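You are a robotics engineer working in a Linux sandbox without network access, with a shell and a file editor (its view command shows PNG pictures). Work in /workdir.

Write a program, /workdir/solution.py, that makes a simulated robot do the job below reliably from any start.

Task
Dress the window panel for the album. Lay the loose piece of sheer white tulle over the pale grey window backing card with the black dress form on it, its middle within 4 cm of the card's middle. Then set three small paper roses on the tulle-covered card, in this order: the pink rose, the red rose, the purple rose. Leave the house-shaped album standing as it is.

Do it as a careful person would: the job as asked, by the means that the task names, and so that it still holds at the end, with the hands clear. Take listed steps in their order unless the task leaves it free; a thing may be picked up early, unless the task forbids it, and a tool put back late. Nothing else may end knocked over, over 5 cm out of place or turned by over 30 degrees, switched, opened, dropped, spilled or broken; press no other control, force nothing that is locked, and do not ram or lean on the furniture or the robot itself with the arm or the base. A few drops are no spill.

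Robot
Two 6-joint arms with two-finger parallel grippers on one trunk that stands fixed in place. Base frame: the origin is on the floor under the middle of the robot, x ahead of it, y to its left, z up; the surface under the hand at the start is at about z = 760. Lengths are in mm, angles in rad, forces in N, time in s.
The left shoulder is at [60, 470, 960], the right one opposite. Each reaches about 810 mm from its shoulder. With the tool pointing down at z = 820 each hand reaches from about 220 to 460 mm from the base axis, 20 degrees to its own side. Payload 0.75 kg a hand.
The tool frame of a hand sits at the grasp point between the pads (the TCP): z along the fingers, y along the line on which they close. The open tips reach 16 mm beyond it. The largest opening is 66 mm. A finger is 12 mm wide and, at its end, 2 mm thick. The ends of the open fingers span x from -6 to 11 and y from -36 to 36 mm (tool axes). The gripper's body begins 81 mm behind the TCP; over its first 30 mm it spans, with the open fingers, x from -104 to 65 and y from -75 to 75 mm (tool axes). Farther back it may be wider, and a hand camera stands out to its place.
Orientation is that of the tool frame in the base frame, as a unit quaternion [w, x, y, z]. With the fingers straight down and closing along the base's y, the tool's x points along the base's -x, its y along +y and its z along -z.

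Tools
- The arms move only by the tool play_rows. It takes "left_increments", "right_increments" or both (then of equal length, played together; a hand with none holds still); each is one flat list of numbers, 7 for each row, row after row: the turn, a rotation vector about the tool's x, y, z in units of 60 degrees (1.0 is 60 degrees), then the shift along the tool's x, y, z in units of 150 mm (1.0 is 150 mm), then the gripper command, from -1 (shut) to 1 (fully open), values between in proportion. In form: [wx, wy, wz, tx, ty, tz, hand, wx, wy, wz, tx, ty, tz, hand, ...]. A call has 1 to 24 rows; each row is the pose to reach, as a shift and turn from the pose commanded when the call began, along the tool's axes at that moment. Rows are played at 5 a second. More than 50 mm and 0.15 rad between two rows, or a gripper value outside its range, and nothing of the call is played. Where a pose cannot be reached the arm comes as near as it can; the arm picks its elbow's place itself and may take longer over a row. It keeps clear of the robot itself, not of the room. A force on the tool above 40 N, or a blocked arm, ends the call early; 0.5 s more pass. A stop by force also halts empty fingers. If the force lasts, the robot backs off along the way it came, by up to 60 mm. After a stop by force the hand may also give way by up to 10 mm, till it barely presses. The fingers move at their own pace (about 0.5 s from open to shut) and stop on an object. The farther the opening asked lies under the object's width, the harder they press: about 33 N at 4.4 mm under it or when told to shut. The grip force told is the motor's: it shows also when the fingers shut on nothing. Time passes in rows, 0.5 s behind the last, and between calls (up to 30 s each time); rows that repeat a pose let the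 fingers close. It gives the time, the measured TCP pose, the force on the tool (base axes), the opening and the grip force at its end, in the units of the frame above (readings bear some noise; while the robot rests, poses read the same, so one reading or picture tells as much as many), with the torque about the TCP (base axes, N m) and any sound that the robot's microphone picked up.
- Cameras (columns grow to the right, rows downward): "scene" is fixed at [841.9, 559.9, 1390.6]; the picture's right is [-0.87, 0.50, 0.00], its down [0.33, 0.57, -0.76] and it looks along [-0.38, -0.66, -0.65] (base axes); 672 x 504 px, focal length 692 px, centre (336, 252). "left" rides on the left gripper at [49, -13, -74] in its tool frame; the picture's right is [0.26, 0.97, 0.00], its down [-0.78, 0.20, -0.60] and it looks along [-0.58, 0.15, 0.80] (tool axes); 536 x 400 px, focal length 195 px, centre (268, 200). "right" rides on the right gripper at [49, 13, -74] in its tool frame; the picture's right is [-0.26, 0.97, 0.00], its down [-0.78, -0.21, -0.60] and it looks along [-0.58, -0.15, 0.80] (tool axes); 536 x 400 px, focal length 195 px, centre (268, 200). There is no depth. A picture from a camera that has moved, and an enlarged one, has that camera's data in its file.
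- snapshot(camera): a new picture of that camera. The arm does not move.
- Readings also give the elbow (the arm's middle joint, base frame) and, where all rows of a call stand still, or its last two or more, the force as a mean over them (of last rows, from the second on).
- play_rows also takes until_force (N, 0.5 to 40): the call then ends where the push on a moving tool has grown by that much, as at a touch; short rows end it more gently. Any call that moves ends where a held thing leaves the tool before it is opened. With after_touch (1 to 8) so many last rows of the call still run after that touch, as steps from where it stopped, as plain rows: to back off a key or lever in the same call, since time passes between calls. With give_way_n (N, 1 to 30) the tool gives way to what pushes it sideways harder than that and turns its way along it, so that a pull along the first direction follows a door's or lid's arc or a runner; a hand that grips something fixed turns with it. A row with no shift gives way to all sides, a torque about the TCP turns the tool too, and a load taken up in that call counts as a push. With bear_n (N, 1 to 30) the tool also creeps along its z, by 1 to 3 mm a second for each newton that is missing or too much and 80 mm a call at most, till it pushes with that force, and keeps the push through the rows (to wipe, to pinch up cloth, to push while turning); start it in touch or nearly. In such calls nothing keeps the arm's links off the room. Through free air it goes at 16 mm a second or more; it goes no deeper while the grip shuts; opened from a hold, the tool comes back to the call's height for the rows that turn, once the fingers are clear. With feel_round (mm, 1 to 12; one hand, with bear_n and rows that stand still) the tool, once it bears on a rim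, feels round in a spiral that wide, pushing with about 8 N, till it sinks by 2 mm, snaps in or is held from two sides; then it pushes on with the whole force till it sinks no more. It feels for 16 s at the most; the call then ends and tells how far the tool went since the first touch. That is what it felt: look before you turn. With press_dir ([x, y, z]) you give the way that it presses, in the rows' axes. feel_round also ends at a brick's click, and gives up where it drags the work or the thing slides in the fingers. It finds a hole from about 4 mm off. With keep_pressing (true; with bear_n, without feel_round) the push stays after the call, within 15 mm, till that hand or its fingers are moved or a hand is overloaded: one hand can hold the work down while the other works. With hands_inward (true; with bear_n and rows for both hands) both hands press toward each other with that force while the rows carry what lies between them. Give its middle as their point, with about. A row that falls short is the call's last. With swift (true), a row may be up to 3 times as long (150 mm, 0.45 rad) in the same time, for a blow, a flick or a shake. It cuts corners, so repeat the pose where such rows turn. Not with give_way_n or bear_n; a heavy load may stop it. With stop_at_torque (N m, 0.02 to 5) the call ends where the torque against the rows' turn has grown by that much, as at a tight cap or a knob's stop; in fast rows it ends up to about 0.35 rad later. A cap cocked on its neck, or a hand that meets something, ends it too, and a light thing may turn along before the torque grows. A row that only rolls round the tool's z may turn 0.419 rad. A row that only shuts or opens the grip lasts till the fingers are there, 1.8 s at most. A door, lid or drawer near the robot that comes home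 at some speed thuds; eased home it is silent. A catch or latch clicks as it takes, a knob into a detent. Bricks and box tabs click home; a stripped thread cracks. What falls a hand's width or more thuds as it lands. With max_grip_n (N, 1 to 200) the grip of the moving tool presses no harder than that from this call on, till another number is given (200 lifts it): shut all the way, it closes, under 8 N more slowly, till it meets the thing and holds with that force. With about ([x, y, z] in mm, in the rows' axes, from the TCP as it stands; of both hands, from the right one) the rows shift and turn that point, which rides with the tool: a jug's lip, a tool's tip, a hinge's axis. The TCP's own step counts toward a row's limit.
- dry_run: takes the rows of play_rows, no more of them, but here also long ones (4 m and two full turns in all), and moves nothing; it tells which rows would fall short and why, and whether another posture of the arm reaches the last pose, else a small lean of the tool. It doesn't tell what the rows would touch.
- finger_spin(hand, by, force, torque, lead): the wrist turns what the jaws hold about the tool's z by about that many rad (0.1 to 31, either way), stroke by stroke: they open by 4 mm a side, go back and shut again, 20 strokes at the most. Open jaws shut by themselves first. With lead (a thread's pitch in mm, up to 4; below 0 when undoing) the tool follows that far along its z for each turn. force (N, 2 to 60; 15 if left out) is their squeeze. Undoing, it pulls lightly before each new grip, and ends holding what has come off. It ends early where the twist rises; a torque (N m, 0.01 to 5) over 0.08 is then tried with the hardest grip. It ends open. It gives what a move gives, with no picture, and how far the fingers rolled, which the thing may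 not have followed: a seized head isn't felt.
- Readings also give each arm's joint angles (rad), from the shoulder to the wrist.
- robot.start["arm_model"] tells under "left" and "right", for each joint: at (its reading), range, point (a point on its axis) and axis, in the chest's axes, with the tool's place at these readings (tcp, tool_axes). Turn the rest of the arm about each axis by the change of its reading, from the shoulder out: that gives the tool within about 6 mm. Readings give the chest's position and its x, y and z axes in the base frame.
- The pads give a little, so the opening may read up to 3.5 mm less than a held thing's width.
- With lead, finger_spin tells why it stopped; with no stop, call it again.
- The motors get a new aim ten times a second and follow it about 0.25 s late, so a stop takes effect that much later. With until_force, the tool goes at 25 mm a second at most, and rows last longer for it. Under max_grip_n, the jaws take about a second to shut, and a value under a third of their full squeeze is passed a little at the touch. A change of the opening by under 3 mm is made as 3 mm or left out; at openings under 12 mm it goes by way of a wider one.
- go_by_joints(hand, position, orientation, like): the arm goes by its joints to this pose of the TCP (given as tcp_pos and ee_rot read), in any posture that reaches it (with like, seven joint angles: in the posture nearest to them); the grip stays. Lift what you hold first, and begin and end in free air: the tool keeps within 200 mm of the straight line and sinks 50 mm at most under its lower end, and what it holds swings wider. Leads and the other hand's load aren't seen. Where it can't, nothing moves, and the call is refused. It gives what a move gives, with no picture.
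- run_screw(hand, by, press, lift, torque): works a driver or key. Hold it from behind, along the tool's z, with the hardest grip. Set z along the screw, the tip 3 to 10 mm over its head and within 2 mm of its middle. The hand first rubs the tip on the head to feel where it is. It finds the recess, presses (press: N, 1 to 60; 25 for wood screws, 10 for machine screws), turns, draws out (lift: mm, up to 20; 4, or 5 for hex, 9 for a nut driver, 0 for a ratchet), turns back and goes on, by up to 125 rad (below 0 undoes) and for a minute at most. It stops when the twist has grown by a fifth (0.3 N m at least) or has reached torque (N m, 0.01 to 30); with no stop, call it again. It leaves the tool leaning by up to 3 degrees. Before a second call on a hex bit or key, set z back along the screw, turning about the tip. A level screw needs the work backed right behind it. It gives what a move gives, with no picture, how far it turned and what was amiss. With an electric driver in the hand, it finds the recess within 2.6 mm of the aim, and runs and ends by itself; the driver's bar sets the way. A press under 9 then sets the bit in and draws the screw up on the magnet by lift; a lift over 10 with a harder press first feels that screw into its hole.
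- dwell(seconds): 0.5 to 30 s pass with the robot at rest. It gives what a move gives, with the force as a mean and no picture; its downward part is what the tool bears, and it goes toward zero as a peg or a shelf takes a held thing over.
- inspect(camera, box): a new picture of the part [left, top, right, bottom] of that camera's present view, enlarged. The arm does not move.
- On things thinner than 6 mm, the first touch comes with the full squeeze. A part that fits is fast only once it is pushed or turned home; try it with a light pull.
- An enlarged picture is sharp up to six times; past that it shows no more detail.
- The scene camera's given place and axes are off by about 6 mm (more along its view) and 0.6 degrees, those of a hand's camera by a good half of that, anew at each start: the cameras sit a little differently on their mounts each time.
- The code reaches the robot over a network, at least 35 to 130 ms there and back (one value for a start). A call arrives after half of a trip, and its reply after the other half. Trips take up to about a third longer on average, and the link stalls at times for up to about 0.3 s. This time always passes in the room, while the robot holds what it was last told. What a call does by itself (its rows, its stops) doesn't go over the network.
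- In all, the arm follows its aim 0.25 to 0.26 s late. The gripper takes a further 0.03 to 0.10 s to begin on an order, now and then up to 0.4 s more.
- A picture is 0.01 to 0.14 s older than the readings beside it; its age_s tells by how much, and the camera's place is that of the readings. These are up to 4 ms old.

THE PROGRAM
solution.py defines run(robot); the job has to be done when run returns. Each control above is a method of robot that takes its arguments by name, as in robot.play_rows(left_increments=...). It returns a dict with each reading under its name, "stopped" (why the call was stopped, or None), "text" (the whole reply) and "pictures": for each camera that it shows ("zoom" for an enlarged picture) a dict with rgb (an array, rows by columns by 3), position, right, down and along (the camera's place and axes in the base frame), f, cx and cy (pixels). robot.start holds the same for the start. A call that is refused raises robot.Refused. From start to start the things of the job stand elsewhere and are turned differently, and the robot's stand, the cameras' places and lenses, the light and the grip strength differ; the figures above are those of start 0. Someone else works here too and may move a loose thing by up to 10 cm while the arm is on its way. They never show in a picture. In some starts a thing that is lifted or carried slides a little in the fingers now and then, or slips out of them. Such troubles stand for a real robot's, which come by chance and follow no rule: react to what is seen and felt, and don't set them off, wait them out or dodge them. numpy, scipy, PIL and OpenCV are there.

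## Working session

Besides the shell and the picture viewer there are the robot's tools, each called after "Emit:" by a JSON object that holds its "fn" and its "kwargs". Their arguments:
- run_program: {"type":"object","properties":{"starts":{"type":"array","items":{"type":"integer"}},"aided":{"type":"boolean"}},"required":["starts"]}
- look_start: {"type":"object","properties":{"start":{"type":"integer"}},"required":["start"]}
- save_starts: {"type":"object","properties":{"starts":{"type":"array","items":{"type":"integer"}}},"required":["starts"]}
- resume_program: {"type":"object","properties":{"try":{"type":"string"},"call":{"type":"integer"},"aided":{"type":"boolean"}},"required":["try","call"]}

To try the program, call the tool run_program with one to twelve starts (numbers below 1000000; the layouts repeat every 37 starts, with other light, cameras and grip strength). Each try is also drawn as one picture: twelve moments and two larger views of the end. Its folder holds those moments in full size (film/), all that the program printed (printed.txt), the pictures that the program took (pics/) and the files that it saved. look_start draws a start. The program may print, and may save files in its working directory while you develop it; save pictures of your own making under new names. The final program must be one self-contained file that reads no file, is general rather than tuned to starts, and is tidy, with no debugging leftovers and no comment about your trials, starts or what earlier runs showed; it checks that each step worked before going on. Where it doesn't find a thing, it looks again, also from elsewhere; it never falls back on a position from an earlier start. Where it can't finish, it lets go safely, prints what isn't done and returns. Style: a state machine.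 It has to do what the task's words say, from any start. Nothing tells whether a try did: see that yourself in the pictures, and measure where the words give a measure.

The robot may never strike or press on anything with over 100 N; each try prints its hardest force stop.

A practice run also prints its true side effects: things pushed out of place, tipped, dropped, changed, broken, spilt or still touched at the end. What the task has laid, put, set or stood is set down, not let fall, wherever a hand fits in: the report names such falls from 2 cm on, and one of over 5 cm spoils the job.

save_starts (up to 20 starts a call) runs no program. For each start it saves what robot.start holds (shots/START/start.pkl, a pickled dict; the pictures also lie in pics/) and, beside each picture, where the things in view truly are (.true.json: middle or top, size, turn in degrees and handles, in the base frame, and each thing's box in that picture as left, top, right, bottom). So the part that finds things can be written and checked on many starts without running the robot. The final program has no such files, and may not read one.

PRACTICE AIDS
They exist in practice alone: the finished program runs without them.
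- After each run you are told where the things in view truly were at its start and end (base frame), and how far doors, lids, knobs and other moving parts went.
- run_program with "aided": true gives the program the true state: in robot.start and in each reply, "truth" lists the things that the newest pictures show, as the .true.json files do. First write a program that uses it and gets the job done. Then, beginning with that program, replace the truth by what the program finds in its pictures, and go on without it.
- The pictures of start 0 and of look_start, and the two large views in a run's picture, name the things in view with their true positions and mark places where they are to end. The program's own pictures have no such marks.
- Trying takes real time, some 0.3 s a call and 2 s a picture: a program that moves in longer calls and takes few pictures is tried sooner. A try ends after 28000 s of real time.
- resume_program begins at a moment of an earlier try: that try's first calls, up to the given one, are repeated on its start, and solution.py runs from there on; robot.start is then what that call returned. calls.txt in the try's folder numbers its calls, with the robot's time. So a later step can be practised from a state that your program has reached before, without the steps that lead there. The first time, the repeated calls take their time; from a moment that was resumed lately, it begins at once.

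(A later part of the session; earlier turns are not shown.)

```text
truly, at the end (base frame, mm): tulle piece middle [478.0, 24.0, 766.0], its own corners [[438.0, 84.0, 764.0], [438.0, -25.0, 763.0], [508.0, -34.0, 768.0], [520.0, 71.0, 762.0]], 100% lying open; window backing top [467.0, 22.0, 763.0], turned -92.0 degrees; paper rose middle [457.0, 55.0, 767.0], turned -11.0 degrees; paper rose middle [456.0, 29.0, 768.0], turned 166.0 degrees; paper rose middle [448.0, 0.0, 768.0], turned 108.0 degrees; mini album middle [623.0, -119.0, 866.0], turned -11.0 degrees; large tulle bow middle [564.0, -145.0, 956.0], its own corners [[618.0, -165.0, 946.0], [551.0, -145.0, 978.0], [535.0, -143.0, 923.0], [512.0, -129.0, 932.0]], 33% lying open; large tulle bow knot middle [570.0, -138.0, 954.0], turned to -0.3 degrees (shut 0.0, open 188.0); small tulle bow middle [650.0, -173.0, 969.0], its own corners [[624.0, -175.0, 995.0], [645.0, -178.0, 998.0], [668.0, -186.0, 994.0], [615.0, -171.0, 987.0]], 23% lying open
truly, parts that move: large tulle bow knot turns from 0 (shut) to 188 (open) degrees: -0.3 at the start, -0.3 to -0.3 on the way, -0.3 at the end; album cover turns from 0 (shut) to 255 (open) degrees: 24.8 at the start, 24.8 to 24.9 on the way, 24.9 at the end; striped album page turns from 0 (shut) to 255 (open) degrees: 8.5 at the start, 8.4 to 8.5 on the way, 8.4 at the end; small tulle bow knot turns from 0 (shut) to 188 (open) degrees: -0.3 at the start, -0.3 to -0.3 on the way, -0.3 at the end; flowered album page turns from 0 (shut) to 255 (open) degrees: 9.6 at the start, 9.6 to 9.6 on the way, 9.6 at the end; dotted album page turns from 0 (shut) to 255 (open) degrees: 2.7 at the start, 2.7 to 2.7 on the way, 2.7 at the end; desk lamp head turns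 from 0 (shut) to 50 (open) degrees: 0 at the start, 0 to 0 on the way, 0 at the end

start 142: the program ran to its end; ended at 226 s after 147 calls; force stops 0; side effects: none; picture: runs/039_start142/film.png
truly, at the start (base frame, mm): tulle piece middle [304.0, 67.0, 763.0], its own corners [[258.0, 121.0, 760.0], [266.0, 14.0, 760.0], [348.0, 14.0, 760.0], [340.0, 121.0, 760.0]], 100% lying open; window backing top [467.0, 72.0, 763.0], turned -92.0 degrees; paper rose middle [389.0, 254.0, 764.0], turned 121.0 degrees; paper rose middle [536.0, 266.0, 764.0], turned 104.0 degrees; paper rose middle [412.0, 385.0, 764.0], turned -162.0 degrees; mini album middle [570.0, -192.0, 866.0], turned -140.0 degrees; small tulle bow middle [511.0, -179.0, 969.0], its own corners [[526.0, -159.0, 995.0], [510.0, -172.0, 999.0], [489.0, -185.0, 994.0], [535.0, -153.0, 987.0]], 23% lying open; window backing middle [467.0, 72.0, 762.0], turned -90.0 degrees; album cover middle [543.0, -147.0, 860.0], turned to 24.8 degrees (shut 0.0, open 255.0); craft mat top [527.0, -18.0, 761.0], turned -90.0 degrees; striped album page middle [563.0, -171.0, 847.0], turned to 8.5 degrees (shut 0.0, open 255.0); flowered album page middle [563.0, -178.0, 850.0], turned to 9.6 degrees (shut 0.0, open 255.0); large tulle bow middle [587.0, -129.0, 956.0], its own corners [[537.0, -160.0, 946.0], [595.0, -120.0, 978.0], [606.0, -108.0, 923.0], [631.0, -100.0, 932.0]], 31% lying open; large tulle bow knot middle [589.0, -139.0, 954.0], turned to -0.2 degrees (shut 0.0, open 188.0); dotted album page middle [572.0, -193.0, 850.0], turned to 2.7 degrees (shut 0.0, open 255.0); card tag middle [600.0, -147.0, 825.0], turned -150.0 degrees
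truly, at the end (base frame, mm): tulle piece middle [479.0, 80.0, 767.0], its own corners [[442.0, 140.0, 763.0], [439.0, 32.0, 763.0], [507.0, 21.0, 772.0], [523.0, 124.0, 762.0]], 97% lying open; window backing top [467.0, 72.0, 763.0], turned -92.0 degrees; paper rose middle [444.0, 98.0, 769.0], turned 135.0 degrees; paper rose middle [451.0, 71.0, 768.0], turned 90.0 degrees; paper rose middle [474.0, 43.0, 768.0], turned -83.0 degrees; mini album middle [570.0, -192.0, 866.0], turned -140.0 degrees; small tulle bow middle [511.0, -179.0, 969.0], its own corners [[525.0, -159.0, 995.0], [510.0, -172.0, 999.0], [489.0, -185.0, 994.0], [535.0, -153.0, 987.0]], 24% lying open; small tulle bow knot middle [513.0, -183.0, 954.0], turned to -0.1 degrees (shut 0.0, open 188.0); dotted album page middle [572.0, -193.0, 850.0], turned to 2.7 degrees (shut 0.0, open 255.0); flowered album page middle [563.0, -178.0, 850.0], turned to 9.6 degrees (shut 0.0, open 255.0); striped album page middle [563.0, -171.0, 847.0], turned to 8.4 degrees (shut 0.0, open 255.0); album cover middle [543.0, -147.0, 860.0], turned to 24.9 degrees (shut 0.0, open 255.0); large tulle bow knot middle [589.0, -139.0, 954.0], turned to -0.2 degrees (shut 0.0, open 188.0); large tulle bow middle [587.0, -129.0, 956.0], its own corners [[537.0, -160.0, 946.0], [595.0, -120.0, 978.0], [606.0, -108.0, 923.0], [631.0, -100.0, 932.0]], 31% lying open
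truly, parts that move: album cover turns from 0 (shut) to 255 (open) degrees: 24.8 at the start, 24.8 to 24.9 on the way, 24.9 at the end; striped album page turns from 0 (shut) to 255 (open) degrees: 8.5 at the start, 8.4 to 8.5 on the way, 8.4 at the end; flowered album page turns from 0 (shut) to 255 (open) degrees: 9.6 at the start, 9.6 to 9.6 on the way, 9.6 at the end; large tulle bow knot turns from 0 (shut) to 188 (open) degrees: -0.2 at the start, -0.2 to -0.2 on the way, -0.2 at the end; dotted album page turns from 0 (shut) to 255 (open) degrees: 2.7 at the start, 2.7 to 2.7 on the way, 2.7 at the end; small tulle bow knot turns from 0 (shut) to 188 (open) degrees: -0.1 at the start, -0.1 to -0.1 on the way, -0.1 at the end; desk lamp head turns from 0 (shut) to 50 (open) degrees: 0 at the start, 0 to 0 on the way, 0 at the end

start 143: the program ran to its end; ended at 66 s after 36 calls; force stops 0; side effects: none; picture: runs/039_start143/film.png
truly, at the start (base frame, mm): tulle piece middle [203.0, 298.0, 763.0], its own corners [[132.0, 303.0, 760.0], [214.0, 234.0, 760.0], [272.0, 291.0, 760.0], [190.0, 361.0, 760.0]], 100% lying open; window backing top [315.0, 416.0, 763.0], turned -47.0 degrees; paper rose middle [210.0, 540.0, 764.0], turned 15.0 degrees; mini album middle [527.0, 423.0, 866.0], turned -146.0 degrees; small tulle bow middle [469.0, 443.0, 969.0], its own corners [[486.0, 462.0, 995.0], [469.0, 450.0, 999.0], [447.0, 439.0, 994.0], [496.0, 466.0, 987.0]], 23% lying open; small tulle bow knot middle [471.0, 439.0, 954.0], turned to -0.1 degrees (shut 0.0, open 188.0); album cover middle [505.0, 471.0, 860.0], turned to 24.8 degrees (shut 0.0, open 255.0); large tulle bow knot middle [551.0, 474.0, 954.0], turned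 to -0.3 degrees (shut 0.0, open 188.0); large tulle bow middle [550.0, 483.0, 956.0], its own corners [[498.0, 459.0, 946.0], [560.0, 492.0, 978.0], [572.0, 502.0, 923.0], [598.0, 508.0, 932.0]], 31% lying open; flowered album page middle [521.0, 438.0, 850.0], turned to 9.6 degrees (shut 0.0, open 255.0); striped album page middle [522.0, 445.0, 847.0], turned to 8.4 degrees (shut 0.0, open 255.0); dotted album page middle [528.0, 422.0, 850.0], turned to 2.8 degrees (shut 0.0, open 255.0); craft mat top [421.0, 395.0, 761.0], turned -45.0 degrees; window backing middle [315.0, 416.0, 762.0], turned -45.0 degrees; card tag middle [429.0, 719.0, 761.0], turned -42.0 degrees; glue bottle middle [558.0, 738.0, 855.0], turned -32.0 degrees
truly, at the end (base frame, mm): tulle piece middle [203.0, 298.0, 763.0], its own corners [[132.0, 303.0, 760.0], [214.0, 234.0, 760.0], [272.0, 291.0, 760.0], [190.0, 361.0, 760.0]], 100% lying open; window backing top [315.0, 416.0, 763.0], turned -47.0 degrees; paper rose middle [210.0, 540.0, 764.0], turned 15.0 degrees; paper rose middle [203.0, 698.0, 764.0], turned -41.0 degrees; mini album middle [527.0, 423.0, 866.0], turned -146.0 degrees; small tulle bow middle [469.0, 443.0, 969.0], its own corners [[486.0, 462.0, 995.0], [469.0, 450.0, 999.0], [447.0, 439.0, 994.0], [496.0, 466.0, 987.0]], 23% lying open; album twine middle [432.0, 378.0, 861.0]; large tulle bow middle [550.0, 483.0, 956.0], its own corners [[498.0, 459.0, 946.0], [560.0, 492.0, 978.0], [572.0, 502.0, 923.0], [598.0, 508.0, 932.0]], 31% lying open; album cover middle [505.0, 471.0, 860.0], turned to 24.8 degrees (shut 0.0, open 255.0); pink photo flap middle [481.0, 424.0, 829.0], turned to -0.0 degrees (shut 0.0, open 165.0); flowered album page middle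 [521.0, 438.0, 850.0], turned to 9.6 degrees (shut 0.0, open 255.0); striped album page middle [522.0, 445.0, 847.0], turned to 8.4 degrees (shut 0.0, open 255.0); striped photo flap middle [489.0, 405.0, 826.0], turned to 0.0 degrees (shut 0.0, open 165.0); dotted album page middle [528.0, 422.0, 850.0], turned to 2.8 degrees (shut 0.0, open 255.0); window backing middle [315.0, 416.0, 762.0], turned -45.0 degrees; craft mat top [421.0, 395.0, 761.0], turned -45.0 degrees
truly, parts that move: small tulle bow knot turns from 0 (shut) to 188 (open) degrees: -0.1 at the start, -0.1 to -0.1 on the way, -0.1 at the end; album cover turns from 0 (shut) to 255 (open) degrees: 24.8 at the start, 24.8 to 24.8 on the way, 24.8 at the end; large tulle bow knot turns from 0 (shut) to 188 (open) degrees: -0.3 at the start, -0.3 to -0.3 on the way, -0.3 at the end; flowered album page turns from 0 (shut) to 255 (open) degrees: 9.6 at the start, 9.6 to 9.6 on the way, 9.6 at the end; striped album page turns from 0 (shut) to 255 (open) degrees: 8.4 at the start, 8.4 to 8.4 on the way, 8.4 at the end; dotted album page turns from 0 (shut) to 255 (open) degrees: 2.8 at the start, 2.8 to 2.8 on the way, 2.8 at the end; pink photo flap turns from 0 (shut) to 165 (open) degrees: -0 at the start, -0 to -0 on the way, -0 at the end; striped photo flap turns from 0 (shut) to 165 (open) degrees: 0 at the start, 0 to 0 on the way, 0 at the end
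Not done: lay the tulle, set the pink rose, set the red rose, set the purple rose (the tulle is out of reach).
```

```bash
cd /workdir && ls src dev runs | head -120 && wc -l src/*.py && cat runs/039_start133/printed.txt && ls runs/039_start133/pics | head -80
```

```text
dev:
005_start0.png
005_start37.png
an1.py
an2.py
an3.py
an4.py
brief.py
build.sh
common.py
devlog.py
e1.py
e2.py
e3.py
e4.py
e5.py
e6.py
e_prep.py
ed.py
final.sh
fl.py
lg.py
lib0.py
m1.png
m2.png
mont.py
old_g_arm.py
poses11.pkl
poses15.pkl
poses21.pkl
pstat.py
sol_013.py
summ.py
t_alb.py
t_ba.py
t_card.py
t_chk.py
t_ev.py
t_ev2.py
t_gauge.py
t_h.py
t_lag.py
t_lamp.py
t_lead.py
t_model.py
t_pan.py
t_plat.py
t_reg.py
t_rose0.py
t_rose1.py
t_rose2.py
t_rs.py
t_st.py
t_tips.py
t_tul0.py
t_tul1.py
t_tul2.py
t_tul3.py
t_two.py
t_v.py
t_veil.py
t_wood.py
tl.py
unused.py
v.py
x.sh
x1.py
x2.py
x3.py
x4.py
x5.py
x6.py
x7.py

runs:
003_start2
004_start0
005_start0
005_start37
006_start11
006_start15
006_start21
007_start21
008_start11
008_start15
008_start21
009_start2
010_start12
010_start3
011_start1
011_start4
011_start6
011_start7
011_start9
012_start6
013_start14
013_start18
013_start5
014_start5
015_start5
016_start5
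017_start13
017_start5
017_start6
017_start7
018_start18
018_start49
018_start51
018_start57
018_start61
018_start63
019_start18
019_start32
019_start45
019_start48
019_start67
019_start72
020_start67
021_start67
022_start67
  133 src/a_head.py
   74 src/b_card.py
   86 src/c_match.py
  105 src/d_rose.py
   72 src/e_tulle.py
   45 src/f_kin.py
  148 src/g_arm.py
  156 src/h_eyes.py
  107 src/i_plan.py
  527 src/j_job.py
 1453 total
Not done: lay the tulle, set the pink rose, set the red rose, set the purple rose (the step 'locate tulle' keeps failing).
000_left.json
000_left.png
000_right.json
000_right.png
000_scene.json
000_scene.png
004_scene.json
004_scene.png
007_left.json
007_left.png
009_left.json
009_left.png
011_left.json
011_left.png
014_left.json
014_left.png
016_left.json
016_left.png
018_left.json
018_left.png
021_left.json
021_left.png
023_left.json
023_left.png
024_zoom.json
024_zoom.png
027_left.json
027_left.png
029_left.json
029_left.png
032_left.json
032_left.png
034_left.json
034_left.png
037_left.json
037_left.png
038_zoom.json
038_zoom.png
039_scene.json
039_scene.png
041_left.json
041_left.png
042_zoom.json
042_zoom.png
045_left.json
045_left.png
047_left.json
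047_left.png
049_left.json
049_left.png
052_left.json
052_left.png
054_left.json
054_left.png
056_left.json
056_left.png
057_scene.json
057_scene.png
059_left.json
059_left.png
060_zoom.json
060_zoom.png
063_left.json
063_left.png
065_left.json
065_left.png
067_left.json
067_left.png
070_left.json
070_left.png
072_left.json
072_left.png
074_left.json
074_left.png
075_scene.json
075_scene.png
077_left.json
077_left.png
078_zoom.json
078_zoom.png
```

```bash
cd /workdir && cat src/e_tulle.py && cat dev/build.sh dev/final.sh dev/x4.py
```

```text
# ---------------------------------------------------------------- finding the tulle

WHITE_OUT = 228.0

Glance = namedtuple("Glance", "views card")


def outline_evidence(views, grid, card):
    """On the bare table the tulle shows as a cooler patch. Summed over a patch, this gives how well its edge shows."""
    slopes, count = np.zeros(grid.xy.shape), np.zeros(grid.xy.shape[:2])
    for view in views:
        colours, valid, coarseness = view.from_above(grid, TABLE_Z + 2)
        valid &= blur(colours.max(axis=2), 1.0) > 30
        usable = ~grow(~valid, 4 / grid.step) & (coarseness < 6) & (depth_inside(grid.xy, card, CARD_SIZE) < -12)
        slope = np.dstack(np.gradient(masked_blur(tints(colours)[1], valid, 2.5 / grid.step), grid.step))
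        slopes = slopes + slope * (usable * norm(slope) / (norm(slope) ** 2 + 0.008 ** 2))[..., None]
        count = count + usable
    slopes = slopes / np.maximum(count, 1)[..., None]
    spread = np.gradient(slopes[..., 0], axis=0) + np.gradient(slopes[..., 1], axis=1)
    return spread * grid.step / (2 * TULLE_SIZE.sum())


def relit(before, now, sample):
    """The earlier colours in the present light: each bright level changes as most of its kind in the sample did."""
    channels = []
    for old, new in zip(np.moveaxis(before, -1, 0), np.moveaxis(now, -1, 0)):
        kinds = [(level, sample & (np.abs(old - level) < 4)) for level in np.arange(0.6 * np.percentile(old, 85), 256, 4)]
        shifts = [(0, 0.0)] + [(level, np.median((new - old)[kind])) for level, kind in kinds if kind.mean() > 0.012]
        channels.append(old + np.interp(old, *zip(*shifts)))
    return np.float32(np.minimum(np.dstack(channels), 255))


def change_evidence(before, after, grid):
    """On the mat and the card the tulle shows only as a slight change from when they were bare. Above zero where it does."""
    on_card = depth_inside(grid.xy, after.card, CARD_SIZE) > -3
    comparable = on_card | (depth_inside(grid.xy, before.card, CARD_SIZE) < -3)
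    source = copy(grid)
    carried = before.card.middle + (grid.xy - after.card.middle) @ plane_turn(after.card.angle - before.card.angle)
    source.xy = np.where(on_card[..., None], carried, grid.xy)
    votes, count = 0.0, 0.0
    for bare_view, view in zip(before.views, after.views):
        bare, bare_valid, _ = bare_view.from_above(source, CARD_Z)
        now, valid, _ = view.from_above(grid, CARD_Z)
        bare, now = cv2.medianBlur(bare, 5), cv2.medianBlur(now, 5)
        valid = ~grow(~(valid & bare_valid), 2) & comparable
        form = on_card & (ink_on(bare, grid.step) > 0.4)
        telling = valid & (bare[..., 2] < WHITE_OUT) & (norm(grid.xy - after.card.middle) < 115)
        change = cv2.medianBlur(now - relit(bare, now, valid & ~on_card), 5)
        paler, changed = change.max(axis=2), np.abs(change).max(axis=2)
        votes = votes + telling * np.where(form, np.clip(1.5 * paler - 16, -3, 6), np.clip(changed / 2 - 1.5, -0.3, 0.7))
        count = count + telling
    return np.where(count > 0, votes / np.maximum(count, 1), 0.2 * on_card) * grid.step ** 2 / (0.5 * TULLE_SIZE.prod())


def fit_tulle(evidence, grid, doubt):
    """The tulle-sized rectangle that takes in the most evidence, less the doubt(angle) about each place."""
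    best, most = None, -np.inf
    for angle in np.radians(np.arange(-90, 90, 5)):
        score = correlate(evidence, blur(drawn(rectangle(TULLE_SIZE), angle, 80, grid.step), 2.0 / grid.step))
        merit = score - doubt(angle)
        cell = np.unravel_index(merit.argmax(), merit.shape)
        if merit[cell] > most:
            best, most = Sheet(grid.place(cell), angle, float(score[cell])), merit[cell]
    return best


def refit_tulle(evidence, grid, expected):
    """Where the evidence leaves it open, the tulle is taken to lie as expected."""
    moved = 0.15 * np.tanh(norm(grid.xy - expected.middle) / 30)
    return fit_tulle(evidence, grid, lambda angle: moved + 0.15 * np.sin(angle - expected.angle) ** 2)
cd /workdir; cat src/*.py dev/devlog.py "$@" > solution.py; python -m py_compile solution.py
cd /workdir; cat src/*.py | grep -v '^ *note(' > solution.py; python -m py_compile solution.py && wc -l solution.py; grep -n 'peek\|note(\|truth\|pickle\|open(' solution.py

def _stop(s):return None
_stop.__name__='sort_roses'
Job.sort_roses=_stop
_ti=Arm.take_in
def _ti2(s,r):
    _ti(s,r)
    if _ST[0]=='pinch_tulle' and s.stance.height<768:note('F',r[s.side+'_force'],s.stance.height,s.opening)
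Arm.take_in=_ti2
```

```bash
cd /workdir && cat src/a_head.py src/j_job.py
```

```text
"""Dress the window panel: lay the tulle over the card, then set the pink, red and purple roses on it."""
from collections import Counter, namedtuple
from copy import copy
from itertools import combinations

import cv2
import numpy as np
from scipy.spatial import cKDTree
from scipy.spatial.transform import Rotation

TABLE_Z = 760.0
CARD_Z = TABLE_Z + 3.0
CARD_SIZE = np.array([92.0, 116.0])
TULLE_SIZE = np.array([82.0, 108.0])
ROSE_WIDTH = 20.5
ROSE_HEIGHT = 8.0
ROSE_Z = 5.5
ROSE_ORDER = ("pink", "red", "purple")
FULL_OPENING = 66.0


# ---------------------------------------------------------------- geometry

def turn(vector):
    return Rotation.from_rotvec(vector).as_matrix()


def turn_vector(matrix):
    return Rotation.from_matrix(matrix).as_rotvec()


def plane_turn(angle):
    return np.array([[np.cos(angle), -np.sin(angle)], [np.sin(angle), np.cos(angle)]])


def wrap(angle):
    return (angle + np.pi) % (2 * np.pi) - np.pi


def norm(vectors):
    return np.linalg.norm(vectors, axis=-1)


def toward(angle):
    return np.array([np.cos(angle), np.sin(angle)])


def bearing(origin, target):
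    return np.arctan2(target[1] - origin[1], target[0] - origin[0])


def at_height(xy, z):
    xy = np.asarray(xy, float)[..., :2]
    return np.concatenate([xy, np.full(xy.shape[:-1] + (1,), float(z))], axis=-1)


def tool_axes(heading, lean):
    """Fingers pointing down and leaning toward the heading, with a level closing line."""
    return turn([0, 0, heading]) @ turn([0, -lean, 0]) @ np.diag([-1.0, 1.0, -1.0])


def blur(image, sigma):
    return cv2.GaussianBlur(np.float32(image), (0, 0), sigma)


def masked_blur(image, mask, sigma):
    weight = np.float32(mask)
    total = np.maximum(blur(weight, sigma), 1e-4)
    if image.ndim == 3:
        weight, total = weight[..., None], total[..., None]
    return blur(image * weight, sigma) / total


def disc(radius):
    size = 2 * int(round(radius)) + 1
    return cv2.getStructuringElement(cv2.MORPH_ELLIPSE, (size, size))


def grow(mask, radius):
    return cv2.dilate(np.uint8(mask), disc(radius)) > 0


class Grid:
    """A square raster on the table: rows run along the base's x, columns along its y."""

    def __init__(self, centre, half, step):
        self.step = step
        self.size = 2 * int(round(half / step)) + 1
        self.origin = np.asarray(centre, float)[:2] - step * (self.size // 2)
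        self.xy = self.place(np.moveaxis(np.indices((self.size, self.size)), 0, -1))

    def place(self, cell):
        return self.origin + self.step * np.asarray(cell, float)

    def cell(self, xy):
        return (np.asarray(xy, float)[..., :2] - self.origin) / self.step


class View:
    """A picture with its camera. `hidden` marks the pixels that show the robot itself."""

    def __init__(self, picture):
        self.rgb = np.ascontiguousarray(picture["rgb"])
        self.position = np.array(picture["position"], float)
        axes = np.array([picture["right"], picture["down"], picture["along"]], float).T
        self.axes = Rotation.from_matrix(axes).as_matrix()
        self.focal = float(picture["f"])
        self.centre = np.array([picture["cx"], picture["cy"]], float) - 0.5
        self.hidden = np.zeros(self.rgb.shape[:2], bool)

    def project(self, points, pose=None):
        position, axes = pose or (self.position, self.axes)
        local = (np.asarray(points, float) - position) @ axes
        return self.centre + self.focal * local[..., :2] / np.maximum(local[..., 2:], 1e-2)

    def rays(self, pixels, axes=None):
        local = at_height((np.asarray(pixels, float) - self.centre) / self.focal, 1.0)
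        return local @ (self.axes if axes is None else axes).T

    def ground(self, pixels, z, pose=None):
        position, axes = pose or (self.position, self.axes)
        rays = self.rays(pixels, axes)
        return position + rays * (z - position[2]) / np.minimum(rays[..., 2:], -1e-3)

    def from_above(self, grid, z):
        """The picture redrawn on the grid: colours, where they are valid, and mm per pixel."""
        pixels = np.float32(np.clip(self.project(at_height(grid.xy, z)), -1e4, 1e4))
        along_x, along_y = (np.gradient(pixels, axis=axis) / grid.step for axis in (0, 1))
        area = np.abs(along_x[..., 0] * along_y[..., 1] - along_x[..., 1] * along_y[..., 0])
        coarseness = np.maximum(norm(along_x), norm(along_y)) / np.maximum(area, 1e-6)
        colours = cv2.remap(blur(self.rgb, 0.6), pixels, None, cv2.INTER_LINEAR)
        valid = cv2.remap(np.uint8(~self.hidden) * 255, pixels, None, cv2.INTER_LINEAR) == 255
        return colours, valid, coarseness


# ---------------------------------------------------------------- the job

TABLE_MIDDLE = np.array([450.0, 0.0])
LONGEST_REACH = 750.0
ROSE_RANGE = 520.0
LOOK_Z = TABLE_Z + 150
WORK_LEAN = np.radians(27)
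PINCH_POINT = np.array([12.0, -22.0])
PINCH_OPENINGS = (32.0, 33.0, 35.0, 38.0)
PINCH_CANT = np.radians(0.3)
CANT_STEP = np.radians(0.5)
MOST_CANT = np.radians(2.0)
PINCH_PRESS = 7.0
TULLE_RELEASE = 30.0
TULLE_MATCH = 0.45
TULLE_HELD = 1.1
EMPTY_GRIP = 0.25
TULLE_TOLERANCE = 26.0
ROSE_OPENING = 38.0
ROSE_GRIP = 8.0
ROSE_PITCH = 29.0
RIGHTING = [(1.0, -42), (12.0, 48)]
MOST_VISITS = 16
STEPS = ["lay the tulle"] + ["set the %s rose" % colour for colour in ROSE_ORDER]


class Unfinished(Exception):
    """The job can't go on."""


class Job:
    """The state machine. Each state is a method that returns the next state, or None when all is done."""

    def __init__(self, robot):
        self.robot = robot
        self.arms = [Arm(robot, side) for side in ("left", "right")]
        self.arm = self.eyes = self.planner = None
        self.lookouts = []
        self.panorama = []
        self.card = self.approach = self.overlook = self.bare = None
        self.tulle = self.transfer = self.crease = None
        self.not_tulle = []
        self.empty_pinches = 0
        self.empty_pinch = None
        self.cant_trim = 0.0
        self.tulle_is_laid = False
        self.roses = {}
        self.homes = {}
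        self.colour = None
        self.going_home = False
        self.steps_done = 0
        self.visits = Counter()

    def run(self):
        state = self.clear_the_view
        try:
            while state is not None:
                self.visits[state, self.steps_done] += 1
                note("STATE", state.__name__)
                if self.visits[state, self.steps_done] > MOST_VISITS:
                    raise Unfinished("the step '%s' keeps failing" % state.__name__.replace("_", " "))
                state = state()
        except (Unfinished, self.robot.Refused) as reason:
            print("Not done: %s (%s)." % (", ".join(STEPS[self.steps_done:]), reason))
        finally:
            self.withdraw()

    def withdraw(self):
        """Set down whatever is still held, and take the hand away."""
        if self.arm is None:
            return
        if self.arm.asked_opening == 0:
            self.arm.lower(self.arm.stance.at(CARD_Z + 5), CARD_Z)
            self.arm.grip(ROSE_OPENING)
        self.planner.travel(Stance(self.arm.linkage.shoulder[:2] + [270, 0], CLEAR_Z, 0.0, 0.0))

    # ---- looking

    def look_at(self, spot, height=LOOK_Z, heading=None, lean=0.0):
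        """A hand picture of the spot, as a list that is empty where the hand can't get there."""
        stance = self.planner.viewpoint(spot, height, self.arm.outward(spot) if heading is None else heading, lean)
        return self.look_from(stance) if stance else []

    def look_from(self, stance):
        if not self.planner.travel(stance):
            return []
        if self.arm.asked_opening < FULL_OPENING:
            self.arm.grip(FULL_OPENING)
        return [self.eyes.hand()]

    def zoom_at(self, spot, radius):
        return [self.eyes.zoom(spot, radius)] if self.eyes.scene_is_tied else []

    def pan(self, spot):
        """Hand pictures from high above, turning from left to right."""
        shoulder, outward = self.arm.linkage.shoulder[:2], self.arm.outward(spot)
        place = shoulder + np.clip(norm(spot - shoulder) - 150, 340, 440) * toward(outward)
        return [view for swing in np.radians([75, 45, 15, -15, -45, -75])
                for view in self.look_from(Stance(place, CLEAR_Z, outward + swing, np.radians(20)))]

    def view_card(self):
        """Pictures of the card, always from the same stance so that they can be compared. Notes where it lies."""
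        stance, spot = self.overlook
        views = self.look_from(stance) or self.look_from(stance)
        if not views:
            raise Unfinished("the hand can't get to look at the card")
        views += self.zoom_at(spot, 150)
        self.card = self.card_in(views)
        return Glance(views, self.card)

    def card_in(self, views):
        """The card as these views show it, or as last seen where things hide its dress form."""
        angles = self.card.angle + np.radians(np.arange(-60, 61, 10))
        seen = [find_card(view, self.card.middle, 120, angles) for view in views]
        note("  card", seen, self.card)
        return next((card for card in seen if card.score > CARD_MATCH and np.cos(card.angle - self.card.angle) > 0), self.card)

    def surface_at(self, place):
        return CARD_Z + 1 if depth_inside(place, self.card, CARD_SIZE) > -5 else TABLE_Z

    # ---- getting ready

    def clear_the_view(self):
        for arm in self.arms:
            rest(arm)
        scene = View(self.robot.snapshot(camera="scene")["pictures"]["scene"])
        card = find_card(scene, TABLE_MIDDLE, 600)
        self.card = card if card.score > CARD_MATCH else None
        roses = colours_by_table([blossom for blossom in find_blossoms(scene, TABLE_MIDDLE, 620)
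                                  if min(arm.distance(blossom.place) for arm in self.arms) < LONGEST_REACH])
        places = [rose.place for rose in roses.values()] + [self.card.middle if self.card else TABLE_MIDDLE]
        note("  first", card, places)
        for arm in sorted(self.arms, key=lambda arm: sum(arm.distance(place) for place in places)):
            self.lookouts += [(arm, places[-1]), (arm, arm.linkage.shoulder[:2] + [400, 0])]
        return self.look_around

    def look_around(self):
        if not self.lookouts:
            raise Unfinished("the card wasn't found")
        if self.arm is not None:
            rest(self.arm)
        self.arm, spot = self.lookouts.pop(0)
        self.eyes, self.planner = Eyes(self.robot, self.arm), Planner(self.arm)
        self.panorama = self.pan(spot)
        views = self.look_at(spot, CLEAR_Z)
        for view in views + self.panorama:
            self.card = find_card(view, spot, 300)
            if self.card.score > CARD_MATCH and self.arm.distance(self.card.middle) < LONGEST_REACH:
                return self.calibrate
        return self.look_around

    def calibrate(self):
        high_views = self.panorama[2:4] + self.look_at(self.card.middle, CLEAR_Z)
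        for view in self.panorama:
            self.eyes.tie_by_fingertips(view)
        for view in high_views + [self.eyes.zoom(self.card.middle, 190)]:
            self.card = self.eyes.tie_by_card(view, self.card)
        self.map_tall_things()
        for height, swing, lean in ((140, 0, 10), (110, 40, 15), (100, -40, 20), (85, 0, 35)):
            for view in self.look_at(self.card.middle, TABLE_Z + height, self.approach + np.radians(swing), np.radians(lean)):
                self.eyes.tie_by_fingertips(view)
                self.card = self.eyes.tie_by_card(view, self.card)
        agreeing = self.eyes.tie_by_texture(self.card.middle)
        note("cal", agreeing, len(self.eyes.card_sightings), len(self.eyes.tip_sightings), self.eyes.scene_is_tied, np.degrees(self.eyes.errors[:6]), self.eyes.errors[9:12])
        if agreeing < 50:
            return self.look_around
        self.map_tall_things()
        stance = self.planner.viewpoint(self.card.middle, LOOK_Z, self.approach, 0.0)
        if stance is None:
            return self.look_around
        self.overlook = stance, self.card.middle
        self.bare = self.view_card()
        return self.search_tulle

    def map_tall_things(self):
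        """Note what stands on the table, and the side from which the card is best reached."""
        views = [self.eyes.correct(view) for view in self.panorama]
        self.planner.avoid([raised_points(first, second) for first, second in zip(views, views[1:])])
        outward = self.arm.outward(self.card.middle)
        stances = [Stance(self.card.middle, CARD_Z, outward + swing, lean)
                   for swing in np.radians(np.arange(-120, 121, 10)) for lean in WORK_LEAN + np.radians([0, 10, 20])]
        self.approach = min(stances, key=lambda stance: self.planner.cost(stance) + 0.5 * (stance.heading - outward) ** 2
                            + 10 * (stance.lean - WORK_LEAN) ** 2).heading
        note("  tall", self.planner.tall_things.n, "approach", np.degrees(self.approach))

    # ---- the tulle

    def search_tulle(self):
        if self.tulle is not None:
            self.panorama = self.pan(self.card.middle)
        views = self.panorama + [self.eyes.scene()]
        grid = Grid(self.card.middle, 380, 2.0)
        possible = (self.arm.distance(grid.xy) < LONGEST_REACH) & (grid.xy[..., 0] > STAND_CORNER[0])
        for place in self.not_tulle:
            possible &= norm(grid.xy - place) > 30
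        self.tulle = fit_tulle(outline_evidence(views, grid, self.card), grid, lambda angle: 1.0 - possible)
        note("  tulle?", self.tulle)
        return self.locate_tulle

    def locate_tulle(self):
        expected = self.tulle.middle
        grid = Grid(expected, 190, 1.5)
        from_card = norm(expected - self.card.middle)
        evidence = 0.0
        if from_card < 135:
            evidence += change_evidence(self.bare, self.view_card(), grid)
        if from_card > 70:
            evidence += outline_evidence(self.look_at(expected) + self.zoom_at(expected, 150), grid, self.card)
        seen = refit_tulle(evidence, grid, self.tulle)
        note("  tulle", seen, "expected", expected, "off card", norm(seen.middle - self.card.middle))
        if seen.score < TULLE_MATCH:
            self.not_tulle.append(expected)
            return self.search_tulle
        self.tulle = seen
        self.tulle_is_laid = norm(seen.middle - self.card.middle) < TULLE_TOLERANCE
        if not self.tulle_is_laid:
            return self.pinch_tulle
        return self.choose_step if self.roses else self.sort_roses

    def plan_tulle(self):
        """The stances that pinch a lengthwise fold of the tulle, and lay it square on the card."""
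        twist = wrap(2 * (self.card.angle - self.tulle.angle)) / 2
        angle = self.card.angle - twist
        offset = plane_turn(angle) @ PINCH_POINT
        plans = []
        for side in (-1, 1):
            heading = angle + side * np.pi / 2
            takes = [(30 * (lean - WORK_LEAN) ** 2, Stance(self.tulle.middle + offset, TABLE_Z, heading, lean, side * PINCH_CANT))
< truncated lines 364-378 >
...im - CANT_STEP * np.clip(dragged / 8, -1, 1), -MOST_CANT, MOST_CANT)
            note("NB dragged", dragged, np.degrees(self.cant_trim))
            self.empty_pinch = None
        return take._replace(cant=take.cant + self.cant_trim)

    def pinch_tulle(self):
        take, lay = self.plan_tulle()
        take = self.levelled(take)
        self.arm.grip(PINCH_OPENINGS[self.empty_pinches % len(PINCH_OPENINGS)])
        if not self.planner.travel(take.at(TABLE_Z + 24)):
            return self.locate_tulle
        if norm(self.tulle.middle - self.card.middle) > 130:
            grid = Grid(self.tulle.middle, 190, 2.0)
            evidence = outline_evidence([self.eyes.hand()] + self.zoom_at(self.tulle.middle, 150), grid, self.card)
            seen = refit_tulle(evidence, grid, self.tulle)
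            note("  still", seen)
            if norm(seen.middle - self.tulle.middle) > 8:
                self.tulle = seen if seen.score > TULLE_MATCH else self.tulle
                return self.locate_tulle
        self.transfer = take, lay
        self.arm.lower(take.at(TABLE_Z - 8), self.surface_at(take.place), PINCH_PRESS)
        self.arm.grip(0)
        if self.arm.opening < TULLE_HELD:
            self.empty_pinch = take
        note("  pinch", self.arm.opening, self.arm.stance.height)
        if self.arm.move(take.at(CARRY_Z), pace=8) and self.arm.opening > TULLE_HELD:
            return self.lay_tulle
        self.empty_pinches += 1
        self.release_tulle(take)
        return self.locate_tulle

    def lay_tulle(self):
        take, lay = self.transfer
        carried = self.arm.move(lay.at(CARRY_Z), pace=12)
        card = self.card_in([self.eyes.hand()] + self.zoom_at(self.card.middle, 150))
        following = lay._replace(place=lay.place + card.middle - self.card.middle)
        if carried and norm(following.place - lay.place) > 12 and self.planner.cost(following) < UNSAFE:
            self.card, self.transfer = card, (take, following)
            return self.lay_tulle
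        self.release_tulle(lay if carried else self.arm.stance)
        hand = self.arm.stance
        twist = hand.heading - take.heading
        self.tulle = Sheet(hand.place + plane_turn(twist) @ (self.tulle.middle - take.place), self.tulle.angle + twist, 0.0)
        self.crease = self.card.angle
        return self.locate_tulle

    def release_tulle(self, stance):
        surface = self.surface_at(stance.place)
        if self.arm.opening > EMPTY_GRIP:
            self.arm.lower(stance.at(surface + 3), surface)
        self.arm.grip(TULLE_RELEASE)
        self.arm.move(stance.at(TABLE_Z + 60), pace=10)

    # ---- the roses

    @property
    def rose(self):
        return self.roses[self.colour]

    @property
    def other_roses(self):
        return [rose for colour, rose in self.roses.items() if colour != self.colour]

    def note_rose(self, colour, place):
        self.roses[colour] = self.roses[colour]._replace(place=place)

    def recognise(self, colour, blossoms, leeway):
        """The blossom that is this rose: the one on its known place, else the nearest one of its shade, else None."""
        rose = self.roses[colour]
        blossoms = sorted(blossoms, key=lambda blossom: norm(blossom.place - rose.place))
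        if blossoms and norm(blossoms[0].place - rose.place) < leeway:
            return blossoms[0]
        others = [other for other in self.roses.values() if other is not rose]
        for blossom in blossoms:
            unlike = abs(blossom.warmth - rose.warmth)
            if unlike < 0.6 and all(norm(blossom.place - other.place) > 12 and unlike < abs(blossom.warmth - other.warmth) + 0.1
                                    for other in others):
                return blossom
        return None

    def scan_for_roses(self, glimpses, likely):
        """Look at the glimpses, then all over the table from the likely place outward. Yield what each picture confirms."""
        raster = self.card.middle + np.array([(x, y) for x in (-180, 20, 220) for y in (-400, -200, 0, 200, 400)])
        settled = []
        for spot in [glimpse.place for glimpse in glimpses] + sorted(raster, key=lambda spot: norm(spot - likely)):
            if self.arm.distance(spot) > LONGEST_REACH or any(norm(spot - place) < 14 for place in settled):
                continue
            for swing in (0.0, 0.6):
                views = self.look_at(spot, CLEAR_Z, self.arm.outward(spot) + swing, swing / 2)
                seen = [blossom for view in views for blossom in find_blossoms(view, spot, 220)]
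                sure, unsure = [], []
                for blossom in seen:
                    (sure if any(confirms(blossom, glimpse) for glimpse in glimpses) else unsure).append(blossom)
                note("  rose?", spot, [b[:4] for b in sure[:4]], [b[:2] for b in unsure[:2]])
                yield sure
                glimpses = glimpses + seen
                settled += [blossom.place for blossom in sure if norm(blossom.place - spot) < 100]
                if not unsure or unsure[0].strength < CLEAR_BLOSSOM:
                    break
                spot = unsure[0].place

    def sort_roses(self):
        views = self.panorama + [self.eyes.scene()]
        glimpses = distinct(blossom for view in views for blossom in find_blossoms(view, self.card.middle, ROSE_RANGE))
        found = []
        blind_spot = self.panorama[0].position[:2]
        for blossoms in self.scan_for_roses(glimpses[:6], blind_spot):
            found = distinct(found + blossoms)
            self.roses = colours_by_rank([blossom for blossom in found if blossom.strength > CLEAR_BLOSSOM])
            if self.roses:
                return self.choose_step
        self.roses = colours_by_rank(found) or colours_by_table(found)
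        return self.choose_step

    def find_rose(self):
        glimpses = find_blossoms(self.eyes.scene(), self.card.middle, ROSE_RANGE)
        for blossoms in self.scan_for_roses([self.rose] + glimpses[:4], self.rose.place):
            seen = self.recognise(self.colour, blossoms, 12)
            if seen:
                self.note_rose(self.colour, seen.place)
                return self.choose_step
        return self.find_overturned_rose

    def find_overturned_rose(self):
        for height, reach in ((CLEAR_Z, 150), (TABLE_Z + 90, 20)):
            views = self.look_at(self.rose.place, height)
            place = find_calyx(views[0], self.rose.place, reach) if views else None
            if place is None:
                raise Unfinished("the %s rose is lost" % self.colour)
            self.note_rose(self.colour, place)
        return self.right_rose

    def right_rose(self):
        """A rose that fell on its face is turned onto its rim, from where it tips onto its base."""
        def dislike(stroke):
            body = place + np.outer([-120, 140], toward(stroke[0].heading))
            over_panel = depth_inside(body, self.card, CARD_SIZE).max() > -40
            return self.planner.way_cost(*stroke) + self.crowding(stroke[0]) + 5 * over_panel

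        place, surface = self.rose.place, self.surface_at(self.rose.place)
        take, put = min(([Stance(place - 5 * toward(heading), surface + height, heading, np.radians(lean)) for height, lean in RIGHTING]
                         for heading in np.radians(np.arange(0, 360, 15))), key=dislike)
        self.arm.grip(ROSE_OPENING)
        if dislike([take, put]) > UNSAFE or not self.planner.travel(take.at(CARRY_Z)):
            raise Unfinished("the %s rose can't be turned upright" % self.colour)
        if self.arm.lower(take, surface):
            self.close_on_rose()
        if self.holds_rose() and self.arm.move(take.at(CARRY_Z), put.at(CARRY_Z), pace=8):
            self.arm.lower(put, put.height)
        note("  stroke", self.arm.opening, np.degrees(take.heading), self.arm.stance.height, peek())
        self.arm.grip(ROSE_OPENING)
        note("  stroke", peek())
        return self.find_rose

    def on_panel(self, rose):
        return depth_inside(rose.place, self.card, CARD_SIZE) > 8 and depth_inside(rose.place, self.tulle, TULLE_SIZE) > 0

    def by_panel(self, rose):
        return max(depth_inside(rose.place, self.card, CARD_SIZE), depth_inside(rose.place, self.tulle, TULLE_SIZE)) > -12

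    def choose_step(self):
        """Go on with the first step that doesn't hold. Roses on the panel before their turn go back to where they lay."""
        holds = [self.tulle_is_laid] + [colour in self.roses and self.on_panel(self.roses[colour]) for colour in ROSE_ORDER]
        if all(holds):
            return None
        self.steps_done = holds.index(False)
        early = [colour for colour in ROSE_ORDER[self.steps_done:] if colour in self.homes and self.by_panel(self.roses[colour])]
        if not early and not self.tulle_is_laid:
            return self.locate_tulle
        self.going_home = bool(early)
        self.colour = early[-1] if early else ROSE_ORDER[self.steps_done - 1]
        if self.colour not in self.roses:
            raise Unfinished("the %s rose wasn't found" % self.colour)
        return self.pick_rose

    def rose_spot(self):
        """The roses stand in a row clear of the crease, which begins on the side away from the dress form."""
        across = toward(self.tulle.angle)
        across *= -1 if self.crease is not None and across @ toward(self.crease) < 0 else 1
        along = plane_turn(np.pi / 2) @ across
        along *= 1 if along @ toward(self.card.angle + np.pi / 2) > 0 else -1
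        middle = (2 * self.card.middle + self.tulle.middle) / 3
        spots = [middle + aside * across + step * ROSE_PITCH * along for aside in (-13, 11) for step in (1, 0, -0.2, -1, -1.2)]
        return max(spots, key=lambda spot: min([ROSE_WIDTH + 4] + [norm(spot - rose.place) for rose in self.other_roses]))

    def crowding(self, stance):
        """How badly the open fingers would come down on the other roses."""
        fingers = stance.place + np.outer([-1, 1], toward(stance.heading + np.pi / 2)) * (ROSE_OPENING / 2 + 2)
        return sum((max(0, 21 - norm(fingers - other.place).min()) / 3) ** 2 for other in self.other_roses)

    def plan_rose(self):
        def round_rose(place, height, heading, lean):
            return Stance(place + 7 * np.sin(lean) * toward(heading), height, heading, lean)

        leans = np.radians(np.arange(7, 48, 4))
        takes = [round_rose(self.rose.place, self.surface_at(self.rose.place) + 1, heading, lean)
                 for heading in np.radians(np.arange(0, 360, 15)) for lean in leans]
        spot = self.homes[self.colour] if self.going_home else self.rose_spot()
        approach = self.arm.outward(spot) if self.going_home else self.approach
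        puts = [round_rose(spot, self.surface_at(spot), approach + swing, lean)
                for swing in np.radians(np.arange(-30, 31, 10)) for lean in leans[2:]]
        pair = self.planner.best_pair(
            [(self.crowding(take), take) for take in takes],
            [(self.crowding(put) + 3 * (put.heading - approach) ** 2 + 20 * (put.lean - WORK_LEAN) ** 2, put) for put in puts],
            lambda take, put: 20 * (take.lean - put.lean) ** 2 + 0.1 * wrap(take.heading - put.heading) ** 2)
        if pair is None:
            raise Unfinished("the %s rose is out of reach" % self.colour)
        return pair

    def pick_rose(self):
        take, put = self.plan_rose()
        self.arm.grip(ROSE_OPENING)
        for height, tolerance in ((70, 20), (22, 5)):
            if not self.planner.travel(take.at(take.height + height)):
                return self.find_rose
            expected = self.rose.place
            seen = self.recognise(self.colour, find_blossoms(self.eyes.hand(), expected, 130, self.surface_at(expected)), 12)
            note("  rose", height, expected, seen and seen[:4])
            if not seen:
                return self.find_rose
            self.note_rose(self.colour, seen.place)
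            if norm(seen.place - expected) > tolerance:
                return self.pick_rose
            take = take._replace(place=take.place + seen.place - expected)
        self.transfer = take, put
        self.homes.setdefault(self.colour, self.rose.place)
        if self.arm.lower(take, take.height - 1):
            self.close_on_rose()
        if self.arm.move(take.at(CARRY_Z), pace=8) and self.holds_rose():
            return self.set_rose
        return self.pick_rose

    def close_on_rose(self):
        """Shut gently; where the fingertips rub on the table, ease them off it."""
        for _ in range(5):
            self.arm.grip(0, ROSE_GRIP)
            note("  grip", self.arm.opening, self.arm.stance.height)
            if self.arm.opening < ROSE_WIDTH + 1.5:
                return
            self.arm.ease(2.0)

    def holds_rose(self):
        return ROSE_WIDTH - 14 < self.arm.opening < ROSE_WIDTH + 3

    def set_rose(self):
        """The rose is let go just over the springy tulle, which can jump away if it is pressed."""
        take, put = self.transfer
        gap = (1 if self.going_home else 8) + 11 * abs(np.sin(put.lean - take.lean))
        arrived = self.arm.move(put.at(CARRY_Z), pace=18) and self.holds_rose()
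        if self.holds_rose():
            self.arm.lower((put if arrived else self.arm.stance).at(put.height + gap), put.height)
        note("  release", self.arm.opening, self.arm.stance.height, peek())
        self.note_rose(self.colour, self.arm.stance.place)
        self.arm.grip(ROSE_WIDTH + 9)
        self.arm.move(self.arm.stance.at(TABLE_Z + 55), pace=8)
        return self.check_panel if arrived or self.by_panel(self.rose) else self.find_rose

    def check_panel(self):
        """See where the tulle and the roses on it lie now."""
        glance = self.view_card()
        sightings = [find_blossoms(view, self.card.middle, 170, CARD_Z + 1) for view in glance.views]
        missing = []
        for colour in [colour for colour, rose in self.roses.items() if self.by_panel(rose)]:
            seen = next(filter(None, (self.recognise(colour, blossoms, 13) for blossoms in sightings)), None)
            note("  check", self.roses[colour].place, seen and seen[:4])
            if seen:
                self.note_rose(colour, seen.place)
            else:
                missing.append(colour)
        grid = Grid(self.card.middle, 190, 1.5)
        evidence = change_evidence(self.bare, glance, grid) * clear_of(grid, self.roses.values(), ROSE_WIDTH)
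        tulle = refit_tulle(evidence, grid, self.tulle)
        note("  tulle", tulle, "off card", norm(tulle.middle - self.card.middle))
        self.tulle = tulle if tulle.score > 0 else self.tulle
        self.tulle_is_laid = tulle.score > 0 and norm(tulle.middle - self.card.middle) < TULLE_TOLERANCE + 8
        if missing:
            self.colour = missing[0]
            return self.find_rose
        return self.choose_step


def run(robot):
    Job(robot).run()
```

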